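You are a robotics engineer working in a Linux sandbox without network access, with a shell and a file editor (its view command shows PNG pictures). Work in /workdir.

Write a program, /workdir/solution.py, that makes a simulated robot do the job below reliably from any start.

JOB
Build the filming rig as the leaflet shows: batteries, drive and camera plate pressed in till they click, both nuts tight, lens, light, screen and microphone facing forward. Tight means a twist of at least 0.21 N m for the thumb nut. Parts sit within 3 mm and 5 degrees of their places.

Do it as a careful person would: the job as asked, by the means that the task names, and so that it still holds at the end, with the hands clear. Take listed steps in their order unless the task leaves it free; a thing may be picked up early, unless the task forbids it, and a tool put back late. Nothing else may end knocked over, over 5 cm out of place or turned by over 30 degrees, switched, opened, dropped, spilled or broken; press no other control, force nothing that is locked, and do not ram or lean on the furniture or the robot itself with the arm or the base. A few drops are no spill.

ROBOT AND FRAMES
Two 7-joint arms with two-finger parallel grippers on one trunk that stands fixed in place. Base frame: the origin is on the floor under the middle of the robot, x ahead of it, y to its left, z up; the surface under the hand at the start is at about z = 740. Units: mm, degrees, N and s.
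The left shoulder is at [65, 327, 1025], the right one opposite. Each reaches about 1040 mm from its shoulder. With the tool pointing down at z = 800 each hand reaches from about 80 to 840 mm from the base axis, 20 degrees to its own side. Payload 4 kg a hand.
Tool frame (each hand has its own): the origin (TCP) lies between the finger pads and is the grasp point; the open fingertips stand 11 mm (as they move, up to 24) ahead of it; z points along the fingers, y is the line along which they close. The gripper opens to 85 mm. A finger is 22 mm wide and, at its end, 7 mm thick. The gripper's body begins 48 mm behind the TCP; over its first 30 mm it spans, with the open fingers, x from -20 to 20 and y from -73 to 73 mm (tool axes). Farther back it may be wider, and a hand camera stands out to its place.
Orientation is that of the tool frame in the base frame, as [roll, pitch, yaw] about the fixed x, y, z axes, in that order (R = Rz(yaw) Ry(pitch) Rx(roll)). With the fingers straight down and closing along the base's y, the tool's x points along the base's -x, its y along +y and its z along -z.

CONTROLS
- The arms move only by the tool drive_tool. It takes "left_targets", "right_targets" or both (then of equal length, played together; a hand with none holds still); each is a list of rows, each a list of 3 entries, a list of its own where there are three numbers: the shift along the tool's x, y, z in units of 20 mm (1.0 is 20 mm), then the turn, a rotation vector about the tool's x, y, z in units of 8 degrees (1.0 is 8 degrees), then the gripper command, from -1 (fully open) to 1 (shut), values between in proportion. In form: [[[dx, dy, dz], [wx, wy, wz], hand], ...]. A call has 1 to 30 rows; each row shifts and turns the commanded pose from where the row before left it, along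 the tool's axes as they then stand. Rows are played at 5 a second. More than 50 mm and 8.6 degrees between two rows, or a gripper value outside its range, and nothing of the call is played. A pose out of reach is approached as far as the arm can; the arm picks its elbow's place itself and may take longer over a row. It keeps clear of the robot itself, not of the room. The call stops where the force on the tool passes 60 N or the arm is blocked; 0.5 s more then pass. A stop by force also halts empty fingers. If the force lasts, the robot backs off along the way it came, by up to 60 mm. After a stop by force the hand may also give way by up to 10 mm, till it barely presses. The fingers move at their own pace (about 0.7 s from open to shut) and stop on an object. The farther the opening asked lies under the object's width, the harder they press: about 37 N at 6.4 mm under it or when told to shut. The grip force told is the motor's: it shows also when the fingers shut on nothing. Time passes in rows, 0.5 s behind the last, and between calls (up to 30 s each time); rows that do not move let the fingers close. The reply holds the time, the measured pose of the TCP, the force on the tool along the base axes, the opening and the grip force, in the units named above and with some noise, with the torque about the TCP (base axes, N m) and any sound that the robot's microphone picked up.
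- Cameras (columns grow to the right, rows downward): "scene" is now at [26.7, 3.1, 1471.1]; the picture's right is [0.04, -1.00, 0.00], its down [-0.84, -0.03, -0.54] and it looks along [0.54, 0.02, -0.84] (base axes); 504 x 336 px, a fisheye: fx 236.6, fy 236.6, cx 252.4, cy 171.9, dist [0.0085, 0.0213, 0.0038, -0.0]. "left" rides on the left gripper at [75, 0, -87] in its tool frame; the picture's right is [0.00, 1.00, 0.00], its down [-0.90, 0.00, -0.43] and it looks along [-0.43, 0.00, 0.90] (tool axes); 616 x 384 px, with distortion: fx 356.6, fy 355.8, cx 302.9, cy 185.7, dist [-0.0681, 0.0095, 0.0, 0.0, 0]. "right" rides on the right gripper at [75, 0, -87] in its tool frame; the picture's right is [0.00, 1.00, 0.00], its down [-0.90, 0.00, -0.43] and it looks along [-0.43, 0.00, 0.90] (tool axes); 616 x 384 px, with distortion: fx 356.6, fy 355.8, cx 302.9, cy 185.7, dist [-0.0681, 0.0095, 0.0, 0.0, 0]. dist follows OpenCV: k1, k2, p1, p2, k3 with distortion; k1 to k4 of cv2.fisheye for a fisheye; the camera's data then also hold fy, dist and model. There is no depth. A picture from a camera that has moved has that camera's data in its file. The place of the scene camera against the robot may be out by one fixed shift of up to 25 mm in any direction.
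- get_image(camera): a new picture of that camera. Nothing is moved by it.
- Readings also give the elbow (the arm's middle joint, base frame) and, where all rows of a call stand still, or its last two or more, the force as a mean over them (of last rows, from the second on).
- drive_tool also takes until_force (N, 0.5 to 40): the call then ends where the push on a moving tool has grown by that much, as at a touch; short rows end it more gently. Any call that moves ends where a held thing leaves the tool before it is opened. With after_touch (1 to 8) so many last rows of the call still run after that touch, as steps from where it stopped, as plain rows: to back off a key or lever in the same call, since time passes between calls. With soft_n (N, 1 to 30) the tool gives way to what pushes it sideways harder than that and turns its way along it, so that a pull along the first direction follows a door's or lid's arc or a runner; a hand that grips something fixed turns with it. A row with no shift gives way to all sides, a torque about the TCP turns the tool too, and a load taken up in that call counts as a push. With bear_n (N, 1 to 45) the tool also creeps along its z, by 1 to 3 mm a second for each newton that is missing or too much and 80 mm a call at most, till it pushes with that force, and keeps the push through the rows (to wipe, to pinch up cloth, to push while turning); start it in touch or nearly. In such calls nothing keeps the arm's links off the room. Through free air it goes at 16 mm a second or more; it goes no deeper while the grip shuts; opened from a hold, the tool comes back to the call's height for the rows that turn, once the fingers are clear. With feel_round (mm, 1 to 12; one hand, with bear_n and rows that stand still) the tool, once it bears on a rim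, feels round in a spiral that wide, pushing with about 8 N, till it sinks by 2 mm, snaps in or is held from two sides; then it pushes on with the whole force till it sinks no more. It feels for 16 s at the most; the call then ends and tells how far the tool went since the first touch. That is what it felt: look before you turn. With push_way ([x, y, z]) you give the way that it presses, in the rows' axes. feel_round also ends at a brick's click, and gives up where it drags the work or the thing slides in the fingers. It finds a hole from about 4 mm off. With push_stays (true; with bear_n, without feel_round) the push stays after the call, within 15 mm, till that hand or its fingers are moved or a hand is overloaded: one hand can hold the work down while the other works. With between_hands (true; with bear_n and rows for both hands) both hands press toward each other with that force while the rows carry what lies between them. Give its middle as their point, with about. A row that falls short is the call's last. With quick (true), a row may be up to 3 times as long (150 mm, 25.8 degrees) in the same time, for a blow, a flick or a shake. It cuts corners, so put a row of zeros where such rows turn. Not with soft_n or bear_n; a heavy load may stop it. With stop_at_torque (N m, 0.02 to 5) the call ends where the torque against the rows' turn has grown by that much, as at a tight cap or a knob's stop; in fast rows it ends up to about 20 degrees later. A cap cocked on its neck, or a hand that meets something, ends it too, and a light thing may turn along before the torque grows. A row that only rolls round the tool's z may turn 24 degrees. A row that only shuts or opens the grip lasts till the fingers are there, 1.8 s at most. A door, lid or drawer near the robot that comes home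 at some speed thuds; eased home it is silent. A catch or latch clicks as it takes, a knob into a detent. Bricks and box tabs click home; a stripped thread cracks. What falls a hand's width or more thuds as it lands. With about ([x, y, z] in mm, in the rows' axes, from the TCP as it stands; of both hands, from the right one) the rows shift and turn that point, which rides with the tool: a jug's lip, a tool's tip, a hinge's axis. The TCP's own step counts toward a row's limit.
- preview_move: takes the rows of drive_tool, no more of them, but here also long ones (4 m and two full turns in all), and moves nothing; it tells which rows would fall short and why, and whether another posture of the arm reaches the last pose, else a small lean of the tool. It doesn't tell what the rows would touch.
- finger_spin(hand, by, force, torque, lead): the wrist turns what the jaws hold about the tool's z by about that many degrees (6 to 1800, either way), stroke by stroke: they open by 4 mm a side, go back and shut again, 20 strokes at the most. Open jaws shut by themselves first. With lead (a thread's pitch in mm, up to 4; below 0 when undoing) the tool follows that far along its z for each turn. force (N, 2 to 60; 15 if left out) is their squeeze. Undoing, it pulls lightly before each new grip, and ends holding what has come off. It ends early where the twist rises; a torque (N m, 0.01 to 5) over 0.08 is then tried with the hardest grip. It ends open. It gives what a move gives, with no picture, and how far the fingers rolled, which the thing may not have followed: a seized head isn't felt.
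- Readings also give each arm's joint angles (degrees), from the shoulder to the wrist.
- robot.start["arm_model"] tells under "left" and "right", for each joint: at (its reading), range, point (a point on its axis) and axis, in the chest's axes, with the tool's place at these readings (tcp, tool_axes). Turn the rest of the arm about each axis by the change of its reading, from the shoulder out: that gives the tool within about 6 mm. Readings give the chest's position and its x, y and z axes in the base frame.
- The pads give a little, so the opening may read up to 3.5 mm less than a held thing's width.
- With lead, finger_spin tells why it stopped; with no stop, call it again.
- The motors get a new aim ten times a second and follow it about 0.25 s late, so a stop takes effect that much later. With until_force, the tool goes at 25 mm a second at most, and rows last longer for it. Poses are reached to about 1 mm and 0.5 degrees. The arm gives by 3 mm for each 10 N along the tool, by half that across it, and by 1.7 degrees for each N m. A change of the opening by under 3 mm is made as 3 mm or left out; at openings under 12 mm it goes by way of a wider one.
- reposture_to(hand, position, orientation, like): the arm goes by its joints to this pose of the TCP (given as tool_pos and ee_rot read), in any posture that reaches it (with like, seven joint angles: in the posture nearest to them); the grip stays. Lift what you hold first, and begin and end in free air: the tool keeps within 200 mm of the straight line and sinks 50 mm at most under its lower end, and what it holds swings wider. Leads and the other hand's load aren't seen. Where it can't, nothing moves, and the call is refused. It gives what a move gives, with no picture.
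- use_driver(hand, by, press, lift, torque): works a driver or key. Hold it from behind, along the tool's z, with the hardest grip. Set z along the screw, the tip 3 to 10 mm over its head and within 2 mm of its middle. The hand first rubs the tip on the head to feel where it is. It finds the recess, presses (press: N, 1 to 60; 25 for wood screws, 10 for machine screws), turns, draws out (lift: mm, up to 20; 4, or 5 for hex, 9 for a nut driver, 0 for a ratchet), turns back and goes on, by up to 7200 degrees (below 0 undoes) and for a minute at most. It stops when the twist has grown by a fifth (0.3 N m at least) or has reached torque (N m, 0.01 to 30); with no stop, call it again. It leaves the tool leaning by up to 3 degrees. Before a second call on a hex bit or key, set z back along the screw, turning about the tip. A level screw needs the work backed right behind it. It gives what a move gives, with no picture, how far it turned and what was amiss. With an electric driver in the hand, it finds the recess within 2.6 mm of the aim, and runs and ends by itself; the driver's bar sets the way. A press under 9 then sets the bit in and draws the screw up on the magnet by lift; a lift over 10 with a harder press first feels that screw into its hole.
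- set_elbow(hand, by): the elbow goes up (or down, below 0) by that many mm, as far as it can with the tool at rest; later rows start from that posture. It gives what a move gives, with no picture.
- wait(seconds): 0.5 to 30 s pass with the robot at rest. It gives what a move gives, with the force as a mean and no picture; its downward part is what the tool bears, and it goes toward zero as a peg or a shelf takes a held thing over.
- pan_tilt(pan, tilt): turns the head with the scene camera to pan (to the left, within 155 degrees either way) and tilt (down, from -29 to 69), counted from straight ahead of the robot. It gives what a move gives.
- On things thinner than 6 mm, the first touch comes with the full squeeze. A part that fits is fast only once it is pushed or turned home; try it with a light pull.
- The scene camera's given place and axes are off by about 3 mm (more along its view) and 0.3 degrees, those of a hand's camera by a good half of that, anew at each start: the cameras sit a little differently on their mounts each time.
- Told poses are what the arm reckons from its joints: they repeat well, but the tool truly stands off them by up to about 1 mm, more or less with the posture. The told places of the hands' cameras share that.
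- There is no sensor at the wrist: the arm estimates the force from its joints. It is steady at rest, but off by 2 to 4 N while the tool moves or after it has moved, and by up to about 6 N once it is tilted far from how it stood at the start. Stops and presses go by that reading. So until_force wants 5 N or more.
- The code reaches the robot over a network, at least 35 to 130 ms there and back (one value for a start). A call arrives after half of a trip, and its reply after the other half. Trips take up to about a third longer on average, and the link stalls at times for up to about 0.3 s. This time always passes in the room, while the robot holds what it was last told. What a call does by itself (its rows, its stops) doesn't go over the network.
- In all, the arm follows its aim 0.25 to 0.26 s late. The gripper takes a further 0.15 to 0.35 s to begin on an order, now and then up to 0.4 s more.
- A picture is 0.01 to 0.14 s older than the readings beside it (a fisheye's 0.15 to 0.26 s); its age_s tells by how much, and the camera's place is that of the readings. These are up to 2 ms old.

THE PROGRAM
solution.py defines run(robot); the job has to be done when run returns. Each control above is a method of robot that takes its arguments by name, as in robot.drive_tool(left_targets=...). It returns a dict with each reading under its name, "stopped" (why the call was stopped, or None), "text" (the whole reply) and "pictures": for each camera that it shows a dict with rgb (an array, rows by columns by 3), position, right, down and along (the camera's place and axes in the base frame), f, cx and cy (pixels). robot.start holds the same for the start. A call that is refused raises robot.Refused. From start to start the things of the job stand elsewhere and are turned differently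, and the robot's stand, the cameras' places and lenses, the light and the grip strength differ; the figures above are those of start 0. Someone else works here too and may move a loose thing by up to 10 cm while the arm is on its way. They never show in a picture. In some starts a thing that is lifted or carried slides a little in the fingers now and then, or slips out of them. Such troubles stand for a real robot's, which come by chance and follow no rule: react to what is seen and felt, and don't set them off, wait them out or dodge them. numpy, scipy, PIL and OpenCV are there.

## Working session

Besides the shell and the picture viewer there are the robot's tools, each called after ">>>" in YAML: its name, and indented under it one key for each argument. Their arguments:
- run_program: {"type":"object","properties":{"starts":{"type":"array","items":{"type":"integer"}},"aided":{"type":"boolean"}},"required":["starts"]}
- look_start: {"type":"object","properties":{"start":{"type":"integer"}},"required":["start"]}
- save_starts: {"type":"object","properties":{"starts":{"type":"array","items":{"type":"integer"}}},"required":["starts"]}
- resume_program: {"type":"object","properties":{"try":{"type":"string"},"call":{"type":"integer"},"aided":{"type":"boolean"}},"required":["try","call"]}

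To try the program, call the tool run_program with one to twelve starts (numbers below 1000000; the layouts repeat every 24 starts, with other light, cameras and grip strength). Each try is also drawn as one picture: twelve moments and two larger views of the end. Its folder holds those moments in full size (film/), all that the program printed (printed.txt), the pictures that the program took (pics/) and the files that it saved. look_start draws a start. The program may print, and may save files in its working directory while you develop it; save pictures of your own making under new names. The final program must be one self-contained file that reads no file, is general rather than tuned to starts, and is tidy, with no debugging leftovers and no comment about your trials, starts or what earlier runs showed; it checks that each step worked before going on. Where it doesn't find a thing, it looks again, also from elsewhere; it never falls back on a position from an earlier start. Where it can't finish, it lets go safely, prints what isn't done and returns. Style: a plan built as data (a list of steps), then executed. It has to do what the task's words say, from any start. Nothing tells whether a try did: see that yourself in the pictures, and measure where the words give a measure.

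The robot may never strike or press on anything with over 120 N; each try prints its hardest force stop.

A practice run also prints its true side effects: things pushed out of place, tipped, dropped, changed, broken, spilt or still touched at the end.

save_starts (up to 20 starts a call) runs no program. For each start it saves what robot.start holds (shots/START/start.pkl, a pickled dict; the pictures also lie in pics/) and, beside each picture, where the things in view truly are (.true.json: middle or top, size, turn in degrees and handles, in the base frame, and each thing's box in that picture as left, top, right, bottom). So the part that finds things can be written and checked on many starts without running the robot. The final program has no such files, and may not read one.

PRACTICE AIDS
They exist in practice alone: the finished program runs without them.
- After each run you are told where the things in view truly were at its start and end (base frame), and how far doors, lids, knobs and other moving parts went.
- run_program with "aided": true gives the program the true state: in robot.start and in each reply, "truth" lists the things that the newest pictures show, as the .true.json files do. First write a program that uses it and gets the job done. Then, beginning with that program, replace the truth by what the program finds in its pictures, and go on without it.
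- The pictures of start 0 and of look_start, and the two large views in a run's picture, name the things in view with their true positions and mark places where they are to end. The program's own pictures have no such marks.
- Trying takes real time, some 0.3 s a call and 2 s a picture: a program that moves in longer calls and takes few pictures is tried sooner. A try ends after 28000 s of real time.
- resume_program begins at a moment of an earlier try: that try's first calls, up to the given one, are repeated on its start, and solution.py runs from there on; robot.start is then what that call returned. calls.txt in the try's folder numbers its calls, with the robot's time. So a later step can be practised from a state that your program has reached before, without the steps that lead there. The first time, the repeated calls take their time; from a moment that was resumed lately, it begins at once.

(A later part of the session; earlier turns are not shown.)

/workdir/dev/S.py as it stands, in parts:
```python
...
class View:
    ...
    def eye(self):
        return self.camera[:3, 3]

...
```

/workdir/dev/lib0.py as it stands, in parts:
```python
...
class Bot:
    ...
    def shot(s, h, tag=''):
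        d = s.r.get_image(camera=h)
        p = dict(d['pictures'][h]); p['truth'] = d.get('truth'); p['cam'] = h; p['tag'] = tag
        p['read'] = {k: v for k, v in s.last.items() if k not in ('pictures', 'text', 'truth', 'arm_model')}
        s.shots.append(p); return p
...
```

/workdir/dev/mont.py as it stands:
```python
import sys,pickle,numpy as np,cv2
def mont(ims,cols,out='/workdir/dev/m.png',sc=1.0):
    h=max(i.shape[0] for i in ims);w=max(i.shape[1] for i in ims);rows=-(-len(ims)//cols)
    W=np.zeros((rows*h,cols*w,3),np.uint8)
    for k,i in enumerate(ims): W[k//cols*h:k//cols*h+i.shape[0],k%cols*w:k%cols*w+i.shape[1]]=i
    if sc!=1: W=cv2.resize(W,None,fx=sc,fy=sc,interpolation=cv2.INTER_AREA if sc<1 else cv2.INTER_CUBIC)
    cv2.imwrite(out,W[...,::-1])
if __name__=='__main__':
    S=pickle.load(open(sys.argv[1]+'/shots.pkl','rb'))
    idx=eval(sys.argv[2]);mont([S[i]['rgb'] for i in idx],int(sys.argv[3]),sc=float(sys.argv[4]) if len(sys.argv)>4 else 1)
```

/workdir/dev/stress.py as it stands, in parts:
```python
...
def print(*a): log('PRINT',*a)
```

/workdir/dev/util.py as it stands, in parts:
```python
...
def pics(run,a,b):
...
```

```bash
cd /workdir; ls runs/032_start280/pics | wc -l; ls runs/032_start280/pics | head -5; sed -n 1,5p runs/032_start280/calls.txt; cat dev/util.py; cat src/e_find.py
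```

```text
514
000_left.json
000_left.png
000_right.json
000_right.png
000_scene.json
1 1.2 s drive_tool
2 12.0 s reposture_to
3 22.9 s reposture_to
4 23.7 s drive_tool
5 23.7 s get_image
import sys,pickle,glob,time
sys.path.insert(0,'/workdir/dev')
from S import *
from mont import mont
np.set_printoptions(precision=2,suppress=True,linewidth=170)
def toolof(r,h):
    T=shift(*r[h+'_tool_pos']);T[:3,:3]=Rotation.from_euler('xyz',r[h+'_ee_rot'],degrees=True).as_matrix();return T
def mkview(s,mount=None):
    h=s['cam'];v=View(s,toolof(s['read'],h),s['read'][h+'_grip_width'],mount[h] if mount else np.eye(4));v.shot=s;return v
def load(d): return pickle.load(open(sorted(glob.glob(f'/workdir/runs/{d}/shots.pkl'))[-1],'rb'))
def ortho(v,pose,xr,yr,z,res):
    gx,gy=np.meshgrid(np.arange(*xr,res),np.arange(yr[1],yr[0],-res))
    px,_=v.project(apply(pose,np.dstack([gx,gy,gx*0+z])))
    return cv2.remap(v.rgb,px.astype(np.float32),None,cv2.INTER_CUBIC)
def draw(v,items,size=400,crop=True,gam=0.8,others=(),sc=1):
    P=[]
    for sh,po in items:
        t=Tracing(v,sh,po,others,1);P.append(v.project(t.world)[0])
    A=np.vstack(P) if P else np.zeros((0,2))
    if crop and len(A):
        c=(A.max(0)+A.min(0))/2;r=(A.max(0)-A.min(0)).max()/2+10;k=size/2/r;o=size/2-k*c;dim=(size,size)
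    elif crop: k=size/616;o=np.zeros(2);dim=(size,size)
    else: k=sc;o=np.zeros(2);dim=(int(616*sc),int(384*sc))
    im=cv2.warpAffine(v.rgb,np.array([[k,0,o[0]],[0,k,o[1]]],float),dim,flags=cv2.INTER_CUBIC)
    im=(255*(im/255.)**gam).astype(np.uint8)
    for p in A*k+o: cv2.circle(im,(int(p[0]*16),int(p[1]*16)),14,(255,0,255) if not crop else (255,255,0),-1,cv2.LINE_AA,4)
    return im
KN={'rig base':BASE,'rig battery':BATTERY,'video drive':DRIVE,'camera plate':PLATE,'video camera':CAMERA,'wooden grip':GRIP,'top bar':BAR,'thumb nut':NUT,'video light':LIGHT,'sound receiver':RECEIVER,'microphone cradle':CRADLE,'warm filter':FILTER,'microphone':MICROPHONE}
def truepose(t): return shift(*t['centre'])@turn(Z*t['yaw'])@shift(*-KN[t['name']].shape.middle)
def loadk(d):
    f=open(sorted(glob.glob(f'/workdir/runs/{d}/shots.pk'))[-1],'rb');L=[]
    while 1:
        try: L.append(pickle.load(f))
        except EOFError: return L
def view(s,mount=None):
    h=s['cam'];m=s['mount'] if mount is None else mount[h]
    if norm(m[:3,3])<20: m=shift(75.07,0,-87.3)@turn([-20,-19.95,88.33])@m
    v=View(s,toolof(s['read'],h),s['read'][h+'_grip_width'],m);v.shot=s;return v
def bench(s):
    b=Bench(*s['board']);b.stands=np.zeros((0,3))
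    for p,(n,P,r,g) in zip(b.parts,s['parts']): p.pose=p.first_pose=P;p.in_rig=r;p.grasp=g and Grasp(*g)
    return b
def resurvey(S):
    V=[view(s) for s in S if 'survey' in s['where']][:20];b=Bench();b.find_board(V);b.find_rig(V)
    for h in SIDES: calibrate([v for v in V if v.shot['cam']==h],*b.base.body)
    b.move_rig(b.fit_rig(best_views(V,b.base.pose[:3,3],6))[1]);b.take_stock(V);return b,V
def lean(T): return None if T is None else round(angle_between(T[:3,2],-Z))
def dry(b):
    B=Builder.__new__(Builder);B.bench=b;got=[];B.take=got.append
    for st in PLAN:
        for k in range(4):
            t0=time.time()
            try: so=B.fetch(st,STOPOVER_COST*(1+3*k))
            except Setback as e: print('FAIL',e);return
            t=got[-1];r=Planner(b,t.part).reach(t.hand,so or B.target(st),t.grasp);P=r.tool@inverse(t.grasp.tool)
            if so or t.cost>75 or t.grasp.cost>20: print('  ',st.kind.name,t.hand[0],'cost',round(t.cost),'w',t.grasp.width,'g',t.grasp.cost,'pick',lean(t.pick.tool),round(t.pick.cost),'place',lean(r.tool),round(r.cost),('STOP',P[:3,3].round(),round(st.kind.tilt(P))) if so else round(B.height_over_seat(st,P)),f'{time.time()-t0:.0f}s')
            t.part.pose=P
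            if not so: t.part.pose=B.seat(st);t.part.in_rig=True;break
def loadb(k):
    P,bo,h,st=pickle.load(open(f'/tmp/b{k}.pkl','rb'));b=Bench(bo,h);b.stands=st
    for p,q in zip(b.parts,P): p.pose=p.first_pose=q
    return b
def at(S,n): return min(S,key=lambda s:abs(s['n']-n))
def held(s):
    b=bench(s);p=[p for p in b.parts if p.grasp][0];return b,p
def part(b,K): return [p for p in b.parts if p.kind is K and not p.in_rig][0]
def good(s,tol=3.5):
    "bench of a shot, and the parts whose believed pose agrees with the truth"
    b=bench(s);G=[];tool=toolof(s['read'],s['cam'])
    for p in b.parts:
        if p.pose is None: continue
        if p.grasp: p.pose=tool@inverse(p.grasp.tool)
        m=apply(p.pose,p.kind.shape.middle)
        if any(KN.get(t['name']) is p.kind and norm(m-t['centre'])<tol for t in s['truth'] or []): G.append(p)
    return b,G
def index(pat):
    "light index of all shots (no pixels); full(s) loads the picture"
    import os
    for d in sorted(glob.glob('/workdir/runs/'+pat)):
        if not os.path.exists(d+'/shots.pk'): continue
        if not os.path.exists(d+'/index.pk'):
            f=open(d+'/shots.pk','rb');L=[]
            while 1:
                o=f.tell()
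                try: s=pickle.load(f)
                except EOFError: break
                del s['rgb'];s.update(run=d.split('/')[-1],offset=o);L.append(s)
            pickle.dump(L,open(d+'/index.pk','wb'))
        yield from pickle.load(open(d+'/index.pk','rb'))
def full(s):
    f=open(f"/workdir/runs/{s['run']}/shots.pk",'rb');f.seek(s['offset']);return pickle.load(f)
def crop(s,p,r,size=240):
    v=view(s);px,ok=v.project(p)
    if not ok: return None
    k=size/2/(r*356/norm(v.eye-p));return cv2.warpAffine(v.rgb,np.array([[k,0,size/2-k*px[0]],[0,k,size/2-k*px[1]]]),(size,size),flags=cv2.INTER_CUBIC)
def pics(run,a,b):
    "views from a clean run's pics folder (calls a..b)"
    import json;V=[];M=shift(75.07,0,-87.3)@turn([-20,-19.95,88.33])
    for f in sorted(glob.glob(f'/workdir/runs/{run}/pics/*t.json'),key=lambda f:int(f.split('/')[-1].split('_')[0])):
        n,h=f.split('/')[-1][:-5].split('_')
        if a<=int(n)<=b:
            p=json.load(open(f));p['rgb']=cv2.imread(f[:-4]+'png')[...,::-1].copy();C=shift(*p['position']);C[:3,:3]=Rotation.from_matrix(np.array([p['right'],p['down'],p['along']]).T).as_matrix()
            v=View(p,C@inverse(M),85,M);v.shot={'cam':h,'n':int(n)};V.append(v)
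    return V
def cropv(v,p,r,size=200):
    px,ok=v.project(np.array(p,float))
    if not ok: return None
    k=size/2/(r*356/norm(v.eye-p));return cv2.warpAffine(v.rgb,np.array([[k,0,size/2-k*px[0]],[0,k,size/2-k*px[1]]]),(size,size),flags=cv2.INTER_CUBIC)


# ----------------------------------------------------------------------------- finding

TABLE_Z = 740.0
BOARD_Z = TABLE_Z + 8
VOXEL = 4.0
PLAUSIBLE, CONVINCING = 0.2, 0.36


def best_views(views, point, count=5):
    showing = [view for view in views if view.project(point)[1]]
    return sorted(showing, key=lambda view: norm(view.eye - point) + 200 * ~view.unhidden(point[None], [])[0])[:count]


def colour_hull(views, tint, known, origin, cells):
    """For each voxel, how surely all views show the tint there, the known parts aside."""
    total = np.zeros((cells[2], cells[0], cells[1], 2), np.float32)
    for view in views:
        explained = view.cover(known)
        if tint == 'cell':
            explained &= (view.colours['green'] < 128) | view.cover([k for k in known if k[0] is BATTERY.shape])
        usable = ~(explained | view.cover(view.blockers))
        image = np.float32(np.dstack([usable * view.colours[tint] / 255, usable]))
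        for level, layer in enumerate(view.layers(image, origin, cells, VOXEL)):
            total[level] += layer
    return np.ascontiguousarray(((total[..., 0] / np.maximum(total[..., 1], 1.5)) ** 2).transpose(1, 2, 0))


@lru_cache(maxsize=None)
def templates(kind):
    """For each way of lying or leaning and each heading: the turn, and voxels in and around the part."""
    shape, chance = kind.shape, np.random.default_rng(0)
    skin, normals = (a[shape.skin_colours != 'metal'] for a in (shape.skin, shape.skin_normals))
    inner, outer = skin - min(2, shape.solids[0].half.min()) * normals, skin + 7 * normals
    turns, probes, drops = [], [], []
    for rest in kind.rests + [turn(lean * X) for lean in (25, 45, 65) if kind is GRIP]:
        beside = ~(shape.hides(outer, 1e4 * rest[2, :3]) | shape.hides(outer, -1e4 * rest[2, :3]))
        above = normals @ rest[2, :3] > 0.5
        share = (shape.distance(outer) > 4) * (0.8 * beside / beside.sum() + 0.2 * above / above.sum())
        pairs = np.stack([chance.choice(inner, 90), chance.choice(outer, 90, p=share / share.sum())], axis=1)
        upright = abs(rest[2, 2]) > 0.99
        sweep = 0 if upright and kind.round_about is Z else 90 if upright and kind.reversible else 180
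        for angle in spaced(sweep, min(15, np.degrees(7 / shape.radius))):
            turns.append(turn(angle * Z) @ rest)
            probes.append(np.round(apply(turns[-1], pairs - shape.middle) / VOXEL).astype(int))
            drops.append(-apply(rest, shape.corners - shape.middle)[:, 2].min())
    return turns, probes, drops


def proposals(views, kind, known, low, high, count):
    """The upright and the lying poses between two corners at which the part best fills its colour hull."""
    margin = kind.shape.radius + 12
    origin = np.array([low[0] - margin, low[1] - margin, TABLE_Z - 12])
    cells = [int(n) for n in np.ceil((high + margin * np.array([1, 1, 2]) - origin) / VOXEL)]
    hull = colour_hull(views, kind.shape.tint, known, origin, cells)
    strides, border = np.array(hull.strides) // hull.itemsize, int(margin / VOXEL)
    likely = ndimage.maximum_filter(hull.max(axis=2), 3) > 0.45
    pace = 1 if kind.shape.radius < 60 else 2
    columns = (pace * np.argwhere(likely[border:-border:pace, border:-border:pace]) + border) @ strides[:2]
    found = []
    for turned, probes, drop in zip(*templates(kind)):
        levels = np.round((np.arange(low[2], high[2] + 1, 2 * VOXEL) + drop - origin[2]) / VOXEL).astype(int)
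        spots, offsets = (columns[:, None] + levels).ravel(), probes @ strides
        for used, kept in ((14, 600), (40, 80), (90, 12)):
            values = hull.ravel().take(spots[:, None, None] + offsets[:used], mode='clip').mean(axis=1)
            scores = values[:, 0] - 0.8 * values[:, 1]
            order = np.argsort(-scores)[:kept]
            spots, scores = spots[order], scores[order]
        found += [(score, spot, turned) for score, spot in zip(scores, spots)]
    chosen = {True: [], False: []}
    for _, spot, turned in sorted(found, key=lambda item: -item[0]):
        middle, group = origin + VOXEL * np.array(np.unravel_index(spot, hull.shape)), chosen[turned[2, 2] > 0.999]
        if len(group) < count:
            near = [pose for pose in group if norm(apply(pose, kind.shape.middle) - middle) < 0.8 * kind.shape.radius]
            if len(near) < 3 and all(np.sum(pose[:3, :3] * turned[:3, :3]) < 2.8 for pose in near):
                group.append(shift(*middle) @ turned @ shift(*-kind.shape.middle))
    return chosen[True] + chosen[False]


class Bench:
    """What is known of the work place: the green board, its wooden stands and the parts.

    bumps are points where the fingers met something unseen, dead_ends tool poses that an arm could not get over.
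    """

    def __init__(self, board=None, half=None):
        self.parts = [Part(kind, in_rig=kind is BASE) for kind in KIT]
        self.base = self.parts[0]
        self.board, self.half, self.stands, self.bumps, self.dead_ends = board, half, None, [], []

    def bodies(self, *left_out):
        return [part.body for part in self.parts if part.pose is not None and not part.grasp and part not in left_out]

    def off_board(self, points):
        """How far the points lie outside the board's outline; negative over the board."""
        return np.max(np.abs(apply(inverse(self.board), points)[..., :2]) - self.half, axis=-1)

    def over_base(self, part):
        middle = apply(inverse(self.base.pose) @ part.pose, part.kind.shape.middle)
        return np.all(np.abs(middle[:2]) < BASE.shape.high[:2])

    def headroom(self, points, doubt):
        """How far the lowest point is above the table or the board, taken as larger by doubt."""
        return np.min(points[:, 2] - np.where(self.off_board(points) < doubt, BOARD_Z, TABLE_Z))

    def overlap(self, part, pose):
        """How deep a part at this pose would reach into other parts."""
        points = apply(pose, part.kind.shape.skin)
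        near = [(shape, other) for shape, other in self.bodies(part)
                if norm(points - apply(other, shape.middle)).min() < shape.radius]
        return -min((shape.distance(apply(inverse(other), points)).min() for shape, other in near), default=0.0)

    def find_board(self, views):
        origin = np.array([100.0, -900.0, BOARD_Z])
        green = colour_hull(views, 'board', [], origin, (250, 450, 1))[..., 0] > 0.3
        green = ndimage.binary_opening(green, iterations=2)
        labels, count = ndimage.label(ndimage.binary_dilation(green, iterations=5))
        if not count:
            raise Setback('the board is not in view')
        cells = np.argwhere(green & (labels == np.bincount(labels[green]).argmax()))
        middle, size, angle = cv2.minAreaRect(np.float32(origin[:2] + VOXEL * cells))
        quarters = round(angle / 90)
        self.board = shift(*middle, BOARD_Z) @ turn((angle - 90 * quarters) * Z)
        self.half = np.roll(size, quarters) / 2 + VOXEL

    def find_stands(self, views):
        origin = self.board[:3, 3] + [*-(self.half + 40), VOXEL]
        cells = (*np.int32((2 * self.half + 80) / VOXEL), 4)
        points = origin + VOXEL * np.argwhere(colour_hull(views, 'wood', self.bodies(), origin, cells) > 0.3)
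        self.stands = points[self.off_board(points) < -12]

    def judge(self, views, part, pose):
        """Fits a loose part near a pose, standing or not. Returns a score from 0 to 1 and the pose."""
        kind, shape, others = part.kind, part.kind.shape, self.bodies(part)
        views = best_views(views, apply(pose, shape.solids[0].middle))
        results = [scored(views, shape, pose, others)]
        free = results[0][1]
        guess = next((kind.settled(p) for p in (free, pose) if close_to(kind.settled(p), p, np.inf, 15)), None)
        if guess is not None:
            if kind is BASE or np.ptp(shape.corners @ (kind.nearest(free, guess) - guess)[2, :3]) < 5.5:
                results = [] if kind is BASE else [scored(views, shape, guess, others, freedom=UPRIGHT)]
            height = self.headroom(apply(guess, shape.corners), -3)
            score, guess = scored(views, shape, shift(z=-height * (abs(height) < 8)) @ guess, others, freedom=STANDING)
            results.append((1.15 * score, guess))
        score, pose = highest(results)
        above_ground = ramp(self.headroom(apply(pose, shape.corners), -8), -14, -3)
        unhindered = 1 - 0.15 * ramp(self.overlap(part, pose), 2, 5)
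        return score * above_ground * unhindered * (1.0 if kind.tilt(pose) < 35 else 0.85), pose

    def refine(self, views, part, pose):
        """Like judge, but also tries the part shifted lengthwise, where repeated edges can mislead a fit."""
        best, size = self.judge(views, part, pose), part.kind.shape.high - part.kind.shape.low
        steps = np.outer((0, -0.045, 0.045, -0.08, 0.08), size * (size == size.max()))
        return highest([best] + [self.judge(views, part, best[1] @ shift(*step)) for step in steps])

    def faced(self, views, part, pose):
        """The pose, turned round if the part's screen or lamp is rather seen on the other side."""
        kind, others = part.kind, self.bodies(part)
        if not kind.panel:
            return pose
        results, nearest = [], best_views(views, pose[:3, 3])
        for way, lead in ((pose, 1.0), (pose @ kind.turned(180 * Z), 0.0)):
            score, fitted = scored(nearest, kind.shape, way, others, freedom=SETTLED, tolerances=FINE)
            results.append((lead + 40 * score + sum(panel_vote(view, kind, fitted, others) for view in views), way))
        return highest(results)[1]

    def seek(self, views, part, on_rig=False):
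        """The best (score, pose) for a part anywhere on or near the board, or else up on the rig."""
        kind, reach = part.kind, self.half + 110
        alike = ('plain', 'cell') if kind.shape.tint in ('plain', 'cell') else (kind.shape.tint,)
        known = [body for body in self.bodies(part) if body[0].tint in alike]
        low, high = self.board[:3, 3] - [*reach, BOARD_Z - TABLE_Z], self.board[:3, 3] + [*reach, 16]
        if on_rig:
            corners = apply(self.base.pose, BASE.shape.corners)
            low, high = corners.min(axis=0), corners.max(axis=0) + 16 * Z

        def credit(result):
            return result[0] * (1 - 0.4 * ramp(self.off_board(apply(result[1], kind.shape.middle)), 10, 70))

        def likeliest(count):
            best = sorted(found, key=credit)[-count:]
            return [result[1] for result in best if credit(result) >= 0.5 * credit(best[-1])]

        guesses = proposals(views, kind, known, low, high, 6)
        heights = [self.headroom(apply(pose, kind.shape.corners), -3) for pose in guesses]
        guesses += [shift(z=-height) @ pose for pose, height in zip(guesses, heights) if 7 < height < 30]
        found = [self.judge(views, part, pose) for pose in guesses]
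        found += [self.judge(views, part, pose @ flip) for pose in likeliest(5) for flip in kind.flips]
        found = [self.refine(views, part, pose) for pose in likeliest(4)]
        found += [self.refine(views, part, pose @ flip) for pose in likeliest(1) for flip in kind.flips]
        return max(found, key=credit, default=(0.0, None))

    def take_stock(self, views):
        """Confirms the loose parts where they were, and seeks those that are not clearly there."""
        loose = {part: 0.0 for part in self.parts if not part.in_rig and not part.grasp}
        for part in [part for part in loose if part.pose is not None]:
            part.last_pose = part.pose
            loose[part], pose = self.judge(views, part, part.pose)
            part.pose = pose if loose[part] > PLAUSIBLE else None
        for part in [part for part in loose if loose[part] < CONVINCING]:
            score, pose = highest([self.seek(views, part), (loose[part], part.pose)])
            if score < CONVINCING and part.first_pose is not None:
                aloft = self.seek(views, part, on_rig=True)
                score, pose = aloft if aloft[0] > 1.4 * score else (score, pose)
            if score > PLAUSIBLE:
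                last = self.board if part.last_pose is None else part.last_pose
                part.pose = self.faced(views, part, part.kind.likeliest(pose, last))
                part.first_pose = part.pose if part.first_pose is None else part.first_pose
        self.find_stands(views)

    @property
    def rig(self):
        return [part for part in self.parts if part.in_rig]

    def move_rig(self, move):
        for part in self.rig:
            part.pose = move @ part.pose

    def fit_rig(self, views, guess=np.eye(4)):
        """Fits the rig as a whole. Returns how well its edges agree, and how far it has moved."""
        bodies = [(part.kind.shape, guess @ part.pose) for part in self.rig]
        move, support = fit(views, bodies, self.bodies(*self.rig), LEVEL)
        return support, move @ guess

    def find_rig(self, views):
        _, pose = Bench(self.board, self.half).seek(views, Part(BASE))
        if self.base.pose is None:
            self.base.pose = pose
        if self.base.pose is None:
            raise Setback('the base is not in view')
        guesses = [self.base.pose] + ([] if pose is None else [pose, pose @ turn(180 * Z)])
        support, move = highest(self.fit_rig(best_views(views, guess[:3, 3]), guess @ inverse(self.base.pose))
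                                for guess in guesses)
        if support < PLAUSIBLE:
            raise Setback('the base is not in view')
        self.move_rig(move)
```

View /workdir/runs/032_start280/film.png

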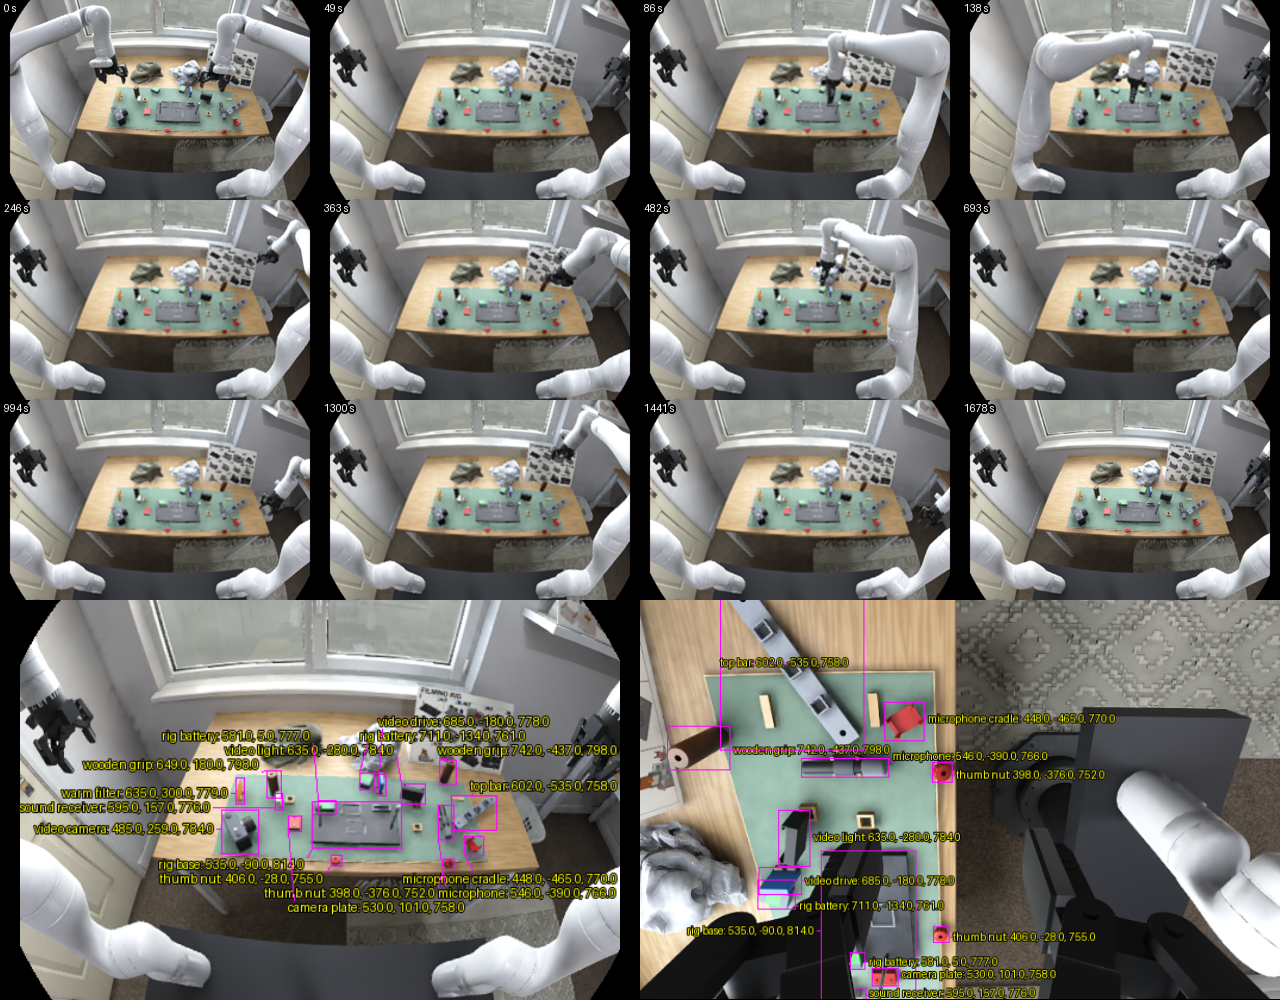

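```bash
cd /workdir/dev; cat ../src/h_handle.py; sed -n 1,130p ../src/i_build.py
```

```text
# ---------------------------------------------------------------------------- handling

SURVEY_Z = TABLE_Z + 355


class Handler:
    """Looks, carries and sets down, with one arm over the bench at a time."""

    def __init__(self, robot):
        self.sounds = []
        self.arms = {hand: Arm(robot, hand, self.sounds) for hand in SIDES}
        self.arm = self.arms['left']
        self.bench = Bench()
        self.surveys, self.calibrated = 0, False

    def way_up(self, tool):
        """Poses that lead from a tool pose to where hand and load swing clear of all parts."""
        arm = self.arm
        top = max([BOARD_Z + 140] + [apply(pose, shape.corners)[:, 2].max() for shape, pose in self.bench.bodies()])
        tips = apply(inverse(arm.load.grasp.tool), arm.load.kind.shape.corners) if arm.load else np.zeros((1, 3))
        length = max(norm(tips + WRIST_TO_TCP * Z).max(), WRIST_TO_TCP + 25)
        rise = max(top + 45 + length - apply(tool, -WRIST_TO_TCP * Z)[2], 0)
        return [raised(arm.hand, tool, min(rise / 2, 90)), eased(arm.hand, shift(z=rise) @ tool)]

    def in_lane(self, tool):
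        """The pose drawn back from whatever stands behind the board."""
        behind = apply(inverse(self.bench.board), tool[:3, 3])[0] - self.bench.half[0]
        return shift(-max(behind + 130, 0)) @ tool if tool[2, 3] < SURVEY_Z - 10 else tool

    def facing(self, pose, point):
        """The pose, tilted about the wrist as far as it has to be for the camera to see a point ahead of it."""
        for _ in range(8):
            _, down, along = apply(inverse(pose @ self.arm.mount), point)
            tilted = about_wrist(pose, 5 * unit(swing(pose[:3, 2], point - pose[:3, 3])))
            if down > -0.3 * along and angle_between(pose[:3, 2], point - pose[:3, 3]) < 40:
                break
            pose = tilted if strain(self.arm.hand, tilted) < np.inf else pose
        return pose

    def asides(self, tool, distance=70):
        """Two poses high over a tool pose, the handier first, from which the camera sees it at a slant."""
        top = self.way_up(tool)[-1]
        across = distance * unit(top[:3, 1] * [1, 1, 0])
        sides = [within_reach(self.arm.hand, shift(*(side * across)) @ top) for side in (-1, 1)]
        return sorted(sides, key=lambda pose: 2 * pose[0, 3] + norm(to_wrist(self.arm.hand, pose)))

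    def look_over(self, part, tool):
        """Views of a part at a tool pose: upright ones if the tool leans far, and one of a panel or its back."""
        poses, views, outward = self.asides(tool)[:1], [], heading(tool[:3, 3] - shoulder(self.arm.hand))
        if angle_between(tool[:3, 2], -Z) > 20:
            poses = self.asides(placed(tool[:3, 3], pointing_down(outward)))
        if part.kind.panel:
            yaw = outward + wrap(2 * (heading(part.pose[:, 1]) + 90 - outward)) / 2
            poses.insert(0, self.asides(placed(tool[:3, 3], pointing_down(yaw)), 125)[0])
        for pose in poses:
            self.fly_over(self.facing(pose, apply(part.pose, part.kind.shape.middle)))
            views.append(self.look())
        return views

    def climb(self):
        way = self.way_up(self.arm.aim)
        if self.bench.board is not None and not close_to(self.arm.aim, self.in_lane(way[-1]), 8, 1):
            self.arm.move(*way, self.in_lane(way[-1]))

    def park(self):
        if not close_to(self.arm.aim, self.arm.parking, 20, 10):
            self.climb()
            self.arm.swing_to(self.arm.parking)

    def use(self, hand):
        if hand != self.arm.hand:
            self.park()
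            self.arm = self.arms[hand]
        return self.arm

    def fly_over(self, tool):
        """Brings the hand to the clear pose over a tool pose."""
        top = self.way_up(tool)[-1]
        if not close_to(self.way_up(self.arm.aim)[-1], top, 90, 25):
            self.climb()
            try:
                self.arm.swing_to(self.in_lane(top), tool)
            except Shortfall:
                self.bench.dead_ends.append(tool)
                raise
        if not close_to(self.arm.aim, top, 2, 1):
            self.arm.move(*self.way_up(self.arm.aim), top)

    def come_down(self, tool):
        self.arm.move(*reversed(self.way_up(tool)), tool)

    def look(self):
        view, part = self.arm.look(), self.arm.load
        if part:
            if not self.arm.holds(part.grasp.width):
                raise Setback(f'the {part.kind.name} slipped out of the fingers')
            part.pose = view.tool @ inverse(part.grasp.tool)
            view.blockers.append(part.body)
        return view

    def load_is_steady(self, view):
        """Renews the grasp from how the load now looks in the fingers; tells whether it has hardly slid."""
        part, grasp, bare = self.arm.load, self.arm.load.grasp, copy.copy(view)
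        if grasp.blind:
            return True
        bare.blockers, pads = view.blockers[:1], view.tool @ shift(z=10)
        move, support = fit([bare], [(grasp.appearance, part.pose)], (), HELD_FIRM, SHARP[2:], pads)
        results = [(1.05 * support, move)]
        for x, z, pitch in itertools.product((0, -5, 5), (0, -5, 5, 11, 19), (0, -9, 9, -20, 20, -35, 35)):
            guess = pads @ shift(x, 0, z) @ turn(pitch * Y) @ inverse(pads)
            move, support = fit([bare], [(grasp.appearance, guess @ part.pose)], (), HELD_SLIDING, SHARP, pads)
            move = move @ guess
            way, angle = apply(move, pads[:3, 3]) - pads[:3, 3], norm(turn_of(move))
            oddness = (angle / 30) ** 2 + (norm(way[:2]) / 20) ** 2 + (way[2] / (18 if way[2] > 0 else 50)) ** 2
            results.append((support * (1 - min(oddness, 0.3)), move))
        _, move = highest(results)
        steady, part.pose = close_to(move @ part.pose, part.pose, 3, 2), move @ part.pose
        part.grasp = replace(grasp, tool=inverse(part.pose) @ view.tool)
        return steady

    def survey(self):
        """Photographs the whole bench with both hands, from other places each time, and finds all parts."""
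        bench, views = self.bench, {}
        for hand in SIDES:
            self.use(hand)
            self.park()
        for hand in SIDES:
            self.use(hand)
            views[hand] = [self.look()]
        if bench.board is None:
            bench.find_board(sum(views.values(), []))
        depth, spread = ((110, 0), (135, 50), (70, -50))[self.surveys % 3]
        self.surveys += 1
        for hand, side in SIDES.items():
            arm = self.use(hand)
            spots = [(-depth, 450), (-depth, 270), (-depth, 90), (depth, 90), (depth, 270), (depth, 450)]
            for x, y in spots:
                spot = apply(bench.board, [x - 30, side * (y + spread), SURVEY_Z - BOARD_Z])
                arm.swing_to(within_reach(hand, placed(spot, pointing_down(0, 25))))
                views[hand].append(self.look())
        bench.find_board(sum(views.values(), []))
        bench.find_rig(sum(views.values(), []))
        if not self.calibrated:
            for hand in reversed(SIDES):
                self.calibrate_camera(hand, views[hand])
            self.calibrated = True
            bench.move_rig(bench.fit_rig(best_views(sum(views.values(), []), bench.base.pose[:3, 3], 6))[1])
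        bench.take_stock(sum(views.values(), []))

    def calibrate_camera(self, hand, views):
        """Adds three views of the base to a hand's views, and finds from all how its camera sits."""
        arm, spot = self.use(hand), self.bench.base.pose[:3, 3] + [-20, 40 * SIDES[hand], 190]
        for yaw in (-120, 0, 120):
            arm.swing_to(within_reach(hand, placed(spot, pointing_down(heading(spot - shoulder(hand)) + yaw))))
            views.append(self.look())
        arm.mount = calibrate(views, *self.bench.base.body)

    def take(self, transfer):
        """Looks at a part once more from close by; if it lies as planned, grips it and lifts it."""
        arm, part, grasp, tool = self.use(transfer.hand), transfer.part, transfer.grasp, transfer.pick.tool
        upward = unit(Z - tool[2, 1] * tool[:3, 1])
        hover = raised(arm.hand, tool, 65, upward)
        self.climb()
        arm.set_opening(max(transfer.pick.opening, 40))
        views = self.look_over(part, hover)
        self.fly_over(hover)
        self.come_down(hover)
        views.append(self.look())
        flips = part.kind.flips if part.kind.tilt(part.pose) > 35 else []
        score, pose = highest(self.bench.refine(views, part, part.pose @ flip) for flip in (np.eye(4), *flips))
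        pose = part.kind.nearest(pose, part.pose)
        if score < (PLAUSIBLE if close_to(pose, part.pose, 9, 15) else CONVINCING):
            raise Setback(f'the {part.kind.name} is not where it was')
        planned, part.pose = part.pose, self.bench.faced(views, part, pose)
        if not close_to(part.pose, planned, 5, 6):
            return
        tool = part.pose @ inverse(planned) @ tool
        arm.set_opening(transfer.pick.opening)
        arm.aim = hover
        arm.line(*(raised(arm.hand, tool, height, upward) for height in (50, 30)), tool,
                 stride=5, until_force=TOUCH + 1)
        if not close_to(arm.pose, tool, 4, 2):
            tips = apply(arm.pose, [(0, side * (arm.width / 2 + 6), fingertip(arm.width)) for side in (-1, 1)])
            self.bench.bumps.extend(tips[tips[:, 2] < BOARD_Z + 30])
            raise Setback(f'the fingers met something beside the {part.kind.name}')
        arm.set_opening(0)
        if not arm.holds(grasp.width):
            raise Setback(f'the fingers did not close on the {part.kind.name}')
        view, error, shape, others = arm.look(), inverse(tool) @ arm.pose, part.kind.shape, self.bench.bodies(part)
        pose = view.tool @ inverse(grasp.tool @ shift(*(error[:3, 3] * [1, 0, 1])) @ turn(turn_of(error) * Y))
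        pose = fit([view], [(shape, pose)], others, HELD_FIRM, FINE, view.tool)[0] @ pose
        part.grasp = replace(grasp, tool=inverse(pose) @ view.tool, appearance=as_seen(view, shape, pose, others))
        arm.load = part
        if not arm.line(shift(z=20) @ arm.aim, stride=5, until_force=20):
            self.let_go()
            raise Setback(f'the {part.kind.name} did not come up in the fingers')

    def let_go(self):
        """Opens the fingers a little; a load is taken to stay where it is."""
        arm, part = self.arm, self.arm.load
        if part:
            part.last_pose = arm.pose @ inverse(part.grasp.tool)
            part.pose = part.last_pose if arm.holds(part.grasp.width) else None
            part.grasp = arm.load = None
        arm.set_opening(max(arm.width + PLACE_PLAY[0], 15))

    def set_down(self, target=None):
        """Sets the load down at a target or on a free spot, letting go a little early if the fingers need it."""
        arm, part = self.arm, self.arm.load
        planner, heights = Planner(self.bench, part), (0, 1.5, 5, 12)
        target = target or planner.stopover()
        target = Target([shift(z=height) @ pose for height in heights for pose in target.poses],
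                        [cost + 20 * height for height in heights for cost in target.costs])
        for _ in range(4):
            tool = planner.reach(arm.hand, target, part.grasp).tool
            tool = planner.any_spot(arm.hand) if tool is None else tool
            self.fly_over(tool)
            if self.load_is_steady(self.look()):
                self.come_down(shift(z=target.rise) @ tool)
                arm.line(shift(z=-6) @ tool, stride=3, until_force=TOUCH - 1)
                self.let_go()
                return
        raise Setback(f'the {part.kind.name} keeps sliding in the fingers')

    def recover(self):
        """Frees the hand after a setback, keeping a load that it still holds."""
        arm = self.arm
        arm.line(arm.aim)
        if not arm.holds(arm.load.grasp.width) if arm.load else arm.opening == 0:
            self.let_go()
        self.climb()


# ---------------------------------------------------------------------------- building

ATTEMPTS = 16
STOPOVER_COST, UPENDING_COST = 50.0, 150.0
SEARCHES = ({'force': 11, 'feel_round': 2}, {'force': 18, 'feel_round': 4}, {'force': 18, 'feel_round': 2})
CLICK_FORCE = 44.0
PUSHES = ({'force': CLICK_FORCE / 2}, *[{'force': CLICK_FORCE}] * 2, {'force': CLICK_FORCE, 'feel_round': 2})
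SHOE_PLAY, MICROPHONE_TAIL = 6.0, (0, 50, 9.75)
NUT_TORQUE, NUT_PITCH, NUT_TRAVEL, FIRST_STROKE = 0.38, 1.25, 7.5, 250.0


@dataclass
class Step:
    """One step of the leaflet: a part goes straight down onto a host and is then finished.

    The part meets its host at entry mm over its seat, and is lowered to proud mm over it.
    """
    title: str
    kind: Kind
    host: Kind
    seat: tuple
    entry: float
    proud: float
    finish: Callable


class Builder(Handler):
    """Carries out the steps."""

    @property
    def clicked(self):
        """Whether a catch has been heard to take during this step, and not to pop open again."""
        return bool(self.sounds) and self.sounds[-1] != 'pop'

    def host(self, step):
        return next(part for part in self.bench.rig if part.kind is step.host)

    def seat(self, step):
        return self.host(step).pose @ shift(*step.seat)

    def target(self, step):
        """The seat, or the way into it from where the part may be let go if the fingers have no room."""
        if step.kind is NUT:
            return Target([self.seat(step) @ shift(z=NUT_TRAVEL)], [0], 20, lean=5, roll=FIRST_STROKE)
        heights = np.linspace(0, np.clip(0.65 * step.entry, step.proud + 3, 55), 6)
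        poses, costs = [self.seat(step) @ shift(z=height) for height in heights], list(8 * np.sqrt(heights))
        if step.kind in (GRIP, FILTER):
            poses += [pose @ step.kind.turned(180 * Y) for pose in poses]
            costs += [cost + UPENDING_COST for cost in costs]
        return Target(poses, costs, step.entry + 10)

    def height_over_seat(self, step, pose):
        """How high a part stands over its seat; infinite if it is not in line with it."""
        kind, seat = step.kind, self.seat(step)
        offset = inverse(seat) @ kind.nearest(pose, seat)
        way, axis = apply(offset, kind.shape.middle) - kind.shape.middle, kind.round_about
        angle = norm(turn_of(offset)) if axis is None else angle_between(offset[:3, :3] @ axis, axis)
        return abs(way[2]) if norm(way[:2]) < 2.5 and angle < 5 else np.inf

    def loose(self, step):
        return [part for part in self.bench.parts
                if part.kind is step.kind and part.pose is not None and not (part.in_rig or part.grasp)]

    def is_seated(self, step, part):
        upended = part.kind is DRIVE and part.pose[2, 2] < 0
        return not upended and self.height_over_seat(step, part.pose) < step.proud + 2

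    def carry_out(self, step):
        """Works at a step, looking the bench over again after each setback; tells whether it got done."""
        upset, stopovers = self.bench.stands is None, 0
        self.sounds.clear()
        for _ in range(ATTEMPTS):
            try:
                if upset:
                    self.recover()
                    self.survey()
                upset = False
                seated = [part for part in self.loose(step) if self.is_seated(step, part)]
                part = seated[0] if seated else self.bring(step, STOPOVER_COST * (1 + 3 * stopovers))
                if part:
                    step.finish(self, step, part)
                    part.pose, part.in_rig = part.kind.settled(part.pose), True
                    return True
                stopovers += 1
            except Exception as setback:
                print(f'{step.title}: {setback}')
                upset = True
        return False

    def fetch(self, step, stopover_cost):
        """Takes a part for a step, first any that is in the way. Returns where it has to stop over, if anywhere."""
        parts = list(filter(self.bench.over_base, self.loose(step))) or self.loose(step)
        planners = [Planner(self.bench, part) for part in parts]
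        if not planners:
            raise Setback(f'no {step.kind.name} is in sight')
        seat = self.target(step)
        side, stopover = unit((self.seat(step) - self.bench.base.pose)[:2, 3]), None
        best = min((planner.transfer(planner.part.pose, seat) for planner in planners),
                   key=lambda way: way.cost - (way.part.pose[:2, 3] @ side / 10 if way.part else 0))
        for planner in planners if best.cost > stopover_cost + 70 else ():
            place = planner.stopover(seat)
            transfer = planner.transfer(planner.part.pose, place)
            transfer.cost += stopover_cost
            if transfer.cost < best.cost:
                best, stopover = transfer, place
        if best.part is None:
            self.draw_out(random.choice(planners))
            raise Setback(f'the {step.kind.name} lay where it could not be gripped')
        self.take(best)
        return stopover

    def bring(self, step, stopover_cost):
        """Returns a part that is lowered into its seat and still held, or None if it lies on the board yet."""
        loaded = [hand for hand, arm in self.arms.items() if arm.load]
        stopover = None if loaded else self.fetch(step, stopover_cost)
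        part = self.use(loaded[0]).load if loaded else self.arm.load
        if not part or stopover is None and self.insert(step, part):
            return part
        self.set_down(stopover or Planner(self.bench, part).stopover(self.target(step)))
        return None

    def insert(self, step, part):
        """Lines the held part up by sight and lowers it; tells whether it went in."""
        arm, host, misses = self.arm, self.host(step), 0

        def goal(height):
            return shift(z=height) @ host.pose @ on_host @ part.grasp.tool
```

```bash
cd /workdir/dev; cat > t1.py <<'E'
from util import *
V=pics('032_start280',0,2000)
print(len(V))
for v in V[:150]:
    T=v.tool if hasattr(v,'tool') else None
    print(v.shot['n'],v.shot['cam'][0],v.eye.round(),end=' | ')
E
python3 t1.py
```

```text
256
0 l [ 416.  233. 1140.] | 0 r [ 421. -220. 1122.] | 7 l [ 380.  596. 1287.] | 9 r [ 380. -594. 1288.] | 13 l [ 467.  361. 1206.] | 16 l [ 468.  181. 1206.] | 20 l [ 468.    1. 1206.] | 23 l [ 688.    1. 1205.] | 27 l [ 687.  181. 1206.] | 30 l [ 687.  360. 1206.] | 36 r [ 466. -540. 1207.] | 39 r [ 467. -359. 1206.] | 43 r [ 468. -180. 1206.] | 46 r [ 688. -179. 1206.] | 50 r [ 687. -359. 1206.] | 53 r [ 688. -539. 1206.] | 57 r [ 507. -205. 1026.] | 61 r [ 584.  -99. 1026.] | 65 r [ 454.  -85. 1026.] | 72 l [ 445.  -76. 1025.] | 76 l [ 573.  -98. 1025.] | 80 l [ 529.   24. 1025.] | 86 l [ 380.  596. 1287.] | 88 r [ 380. -594. 1288.] | 92 l [ 442.  413. 1206.] | 95 l [ 442.  233. 1206.] | 98 l [ 443.   52. 1206.] | 102 l [ 713.   52. 1206.] | 105 l [ 713.  232. 1206.] | 108 l [ 713.  412. 1206.] | 113 r [ 443. -588. 1206.] | 116 r [ 442. -407. 1206.] | 120 r [ 443. -227. 1206.] | 123 r [ 713. -227. 1206.] | 126 r [ 713. -407. 1206.] | 129 r [ 712. -587. 1207.] | 135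 r [ 658.  130. 1073.] | 139 r [730. 101. 950.] | 145 r [728. 104. 885.] | 150 r [ 582.   53. 1088.] | 153 r [579.  53. 929.] | 165 r [581.  52. 961.] | 168 r [ 510.   51. 1075.] | 173 r [ 376. -752. 1046.] | 176 r [ 476. -655. 1046.] | 180 r [ 376. -763.  857.] | 186 l [ 380.  596. 1288.] | 188 r [ 380. -594. 1287.] | 191 l [ 507.  311. 1206.] | 194 l [ 507.  130. 1206.] | 197 l [ 507.  -50. 1206.] | 201 l [ 647.  -50. 1206.] | 204 l [ 647.  130. 1206.] | 207 l [ 647.  311. 1206.] | 211 r [ 507. -490. 1206.] | 215 r [ 507. -309. 1206.] | 218 r [ 507. -129. 1206.] | 221 r [ 647. -130. 1207.] | 224 r [ 647. -309. 1206.] | 227 r [ 647. -489. 1206.] | 232 l [ 380.  596. 1287.] | 234 r [ 380. -594. 1288.] | 237 l [ 467.  361. 1206.] | 240 l [ 468.  180. 1206.] | 243 l [ 467.    0. 1205.] | 247 l [ 688.    0. 1206.] | 250 l [ 687.  181. 1205.] | 253 l [ 687.  360. 1206.] | 257 r [ 468. -539. 1207.] | 260 r [ 467. -360. 1206.] | 264 r [ 467. -180. 1206.] | 267 r [ 688. -179. 1206.] | 270 r [ 687. -359. 1206.] | 273 r [ 687. -540. 1206.] | 279 r [ 612. -181. 1046.] | 283 r [ 697. -198.  931.] | 288 r [ 697. -197.  866.] | 297 l [ 381.  596. 1288.] | 299 r [ 380. -594. 1288.] | 302 l [ 442.  410. 1206.] | 305 l [ 442.  230. 1206.] | 308 l [ 442.   50. 1205.] | 311 l [ 712.   51. 1206.] | 314 l [ 712.  230. 1206.] | 317 l [ 712.  411. 1206.] | 322 r [ 443. -589. 1206.] | 325 r [ 443. -409. 1206.] | 328 r [ 443. -229. 1206.] | 331 r [ 712. -229. 1206.] | 334 r [ 712. -409. 1206.] | 337 r [ 712. -590. 1206.] | 342 r [ 392. -662. 1046.] | 345 r [ 475. -550. 1045.] | 349 r [ 376. -447.  852.] | 354 l [ 380.  596. 1287.] | 356 r [ 380. -595. 1288.] | 359 l [ 507.  311. 1206.] | 363 l [ 507.  131. 1206.] | 366 l [ 507.  -49. 1206.] | 369 l [ 647.  -50. 1206.] | 372 l [ 647.  131. 1206.]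 | 375 l [ 648.  310. 1206.] | 379 r [ 507. -489. 1207.] | 382 r [ 506. -309. 1207.] | 385 r [ 507. -130. 1206.] | 388 r [ 647. -129. 1206.] | 392 r [ 647. -309. 1206.] | 395 r [ 648. -489. 1206.] | 401 r [ 806. -649. 1083.] | 404 r [ 834. -568. 1083.] | 409 r [ 812. -585.  964.] | 416 r [ 808. -647. 1083.] | 419 r [ 835. -566. 1083.] | 424 r [ 817. -581.  970.] | 431 r [ 809. -643. 1084.] | 434 r [ 836. -564. 1083.] | 439 r [ 812. -580.  964.] | 444 l [ 380.  595. 1288.] | 446 r [ 380. -594. 1288.] | 449 l [ 467.  361. 1206.] | 452 l [ 468.  181. 1206.] | 456 l [ 467.    1. 1206.] | 459 l [ 688.    1. 1206.] | 462 l [ 687.  180. 1206.] | 465 l [ 687.  360. 1206.] | 469 r [ 467. -539. 1206.] | 472 r [ 466. -359. 1207.] | 475 r [ 467. -179. 1207.] | 478 r [ 687. -180. 1206.] | 481 r [ 687. -359. 1206.] | 484 r [ 686. -539. 1206.] | 489 r [ 362. -741. 1046.] | 492 r [ 463. -644. 1045.] | 496 r [ 363. -754.  842.] | 501 l [ 381.  595. 1287.] | 503 r [ 380. -594. 1288.] | 506 l [ 442.  411. 1206.] | 509 l [ 442.  230. 1205.] | 512 l [ 443.   50. 1206.] | 515 l [ 712.   50. 1206.] | 518 l [ 712.  230. 1205.] | 521 l [ 712.  410. 1206.] | 526 r [ 442. -589. 1207.] | 529 r [ 442. -409. 1206.] | 532 r [ 442. -229. 1206.] | 535 r [ 712. -229. 1206.] | 538 r [ 712. -409. 1206.] | 541 r [ 712. -589. 1206.] | 545 r [ 381. -720. 1046.] | 549 r [ 476. -617. 1046.] | 
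```

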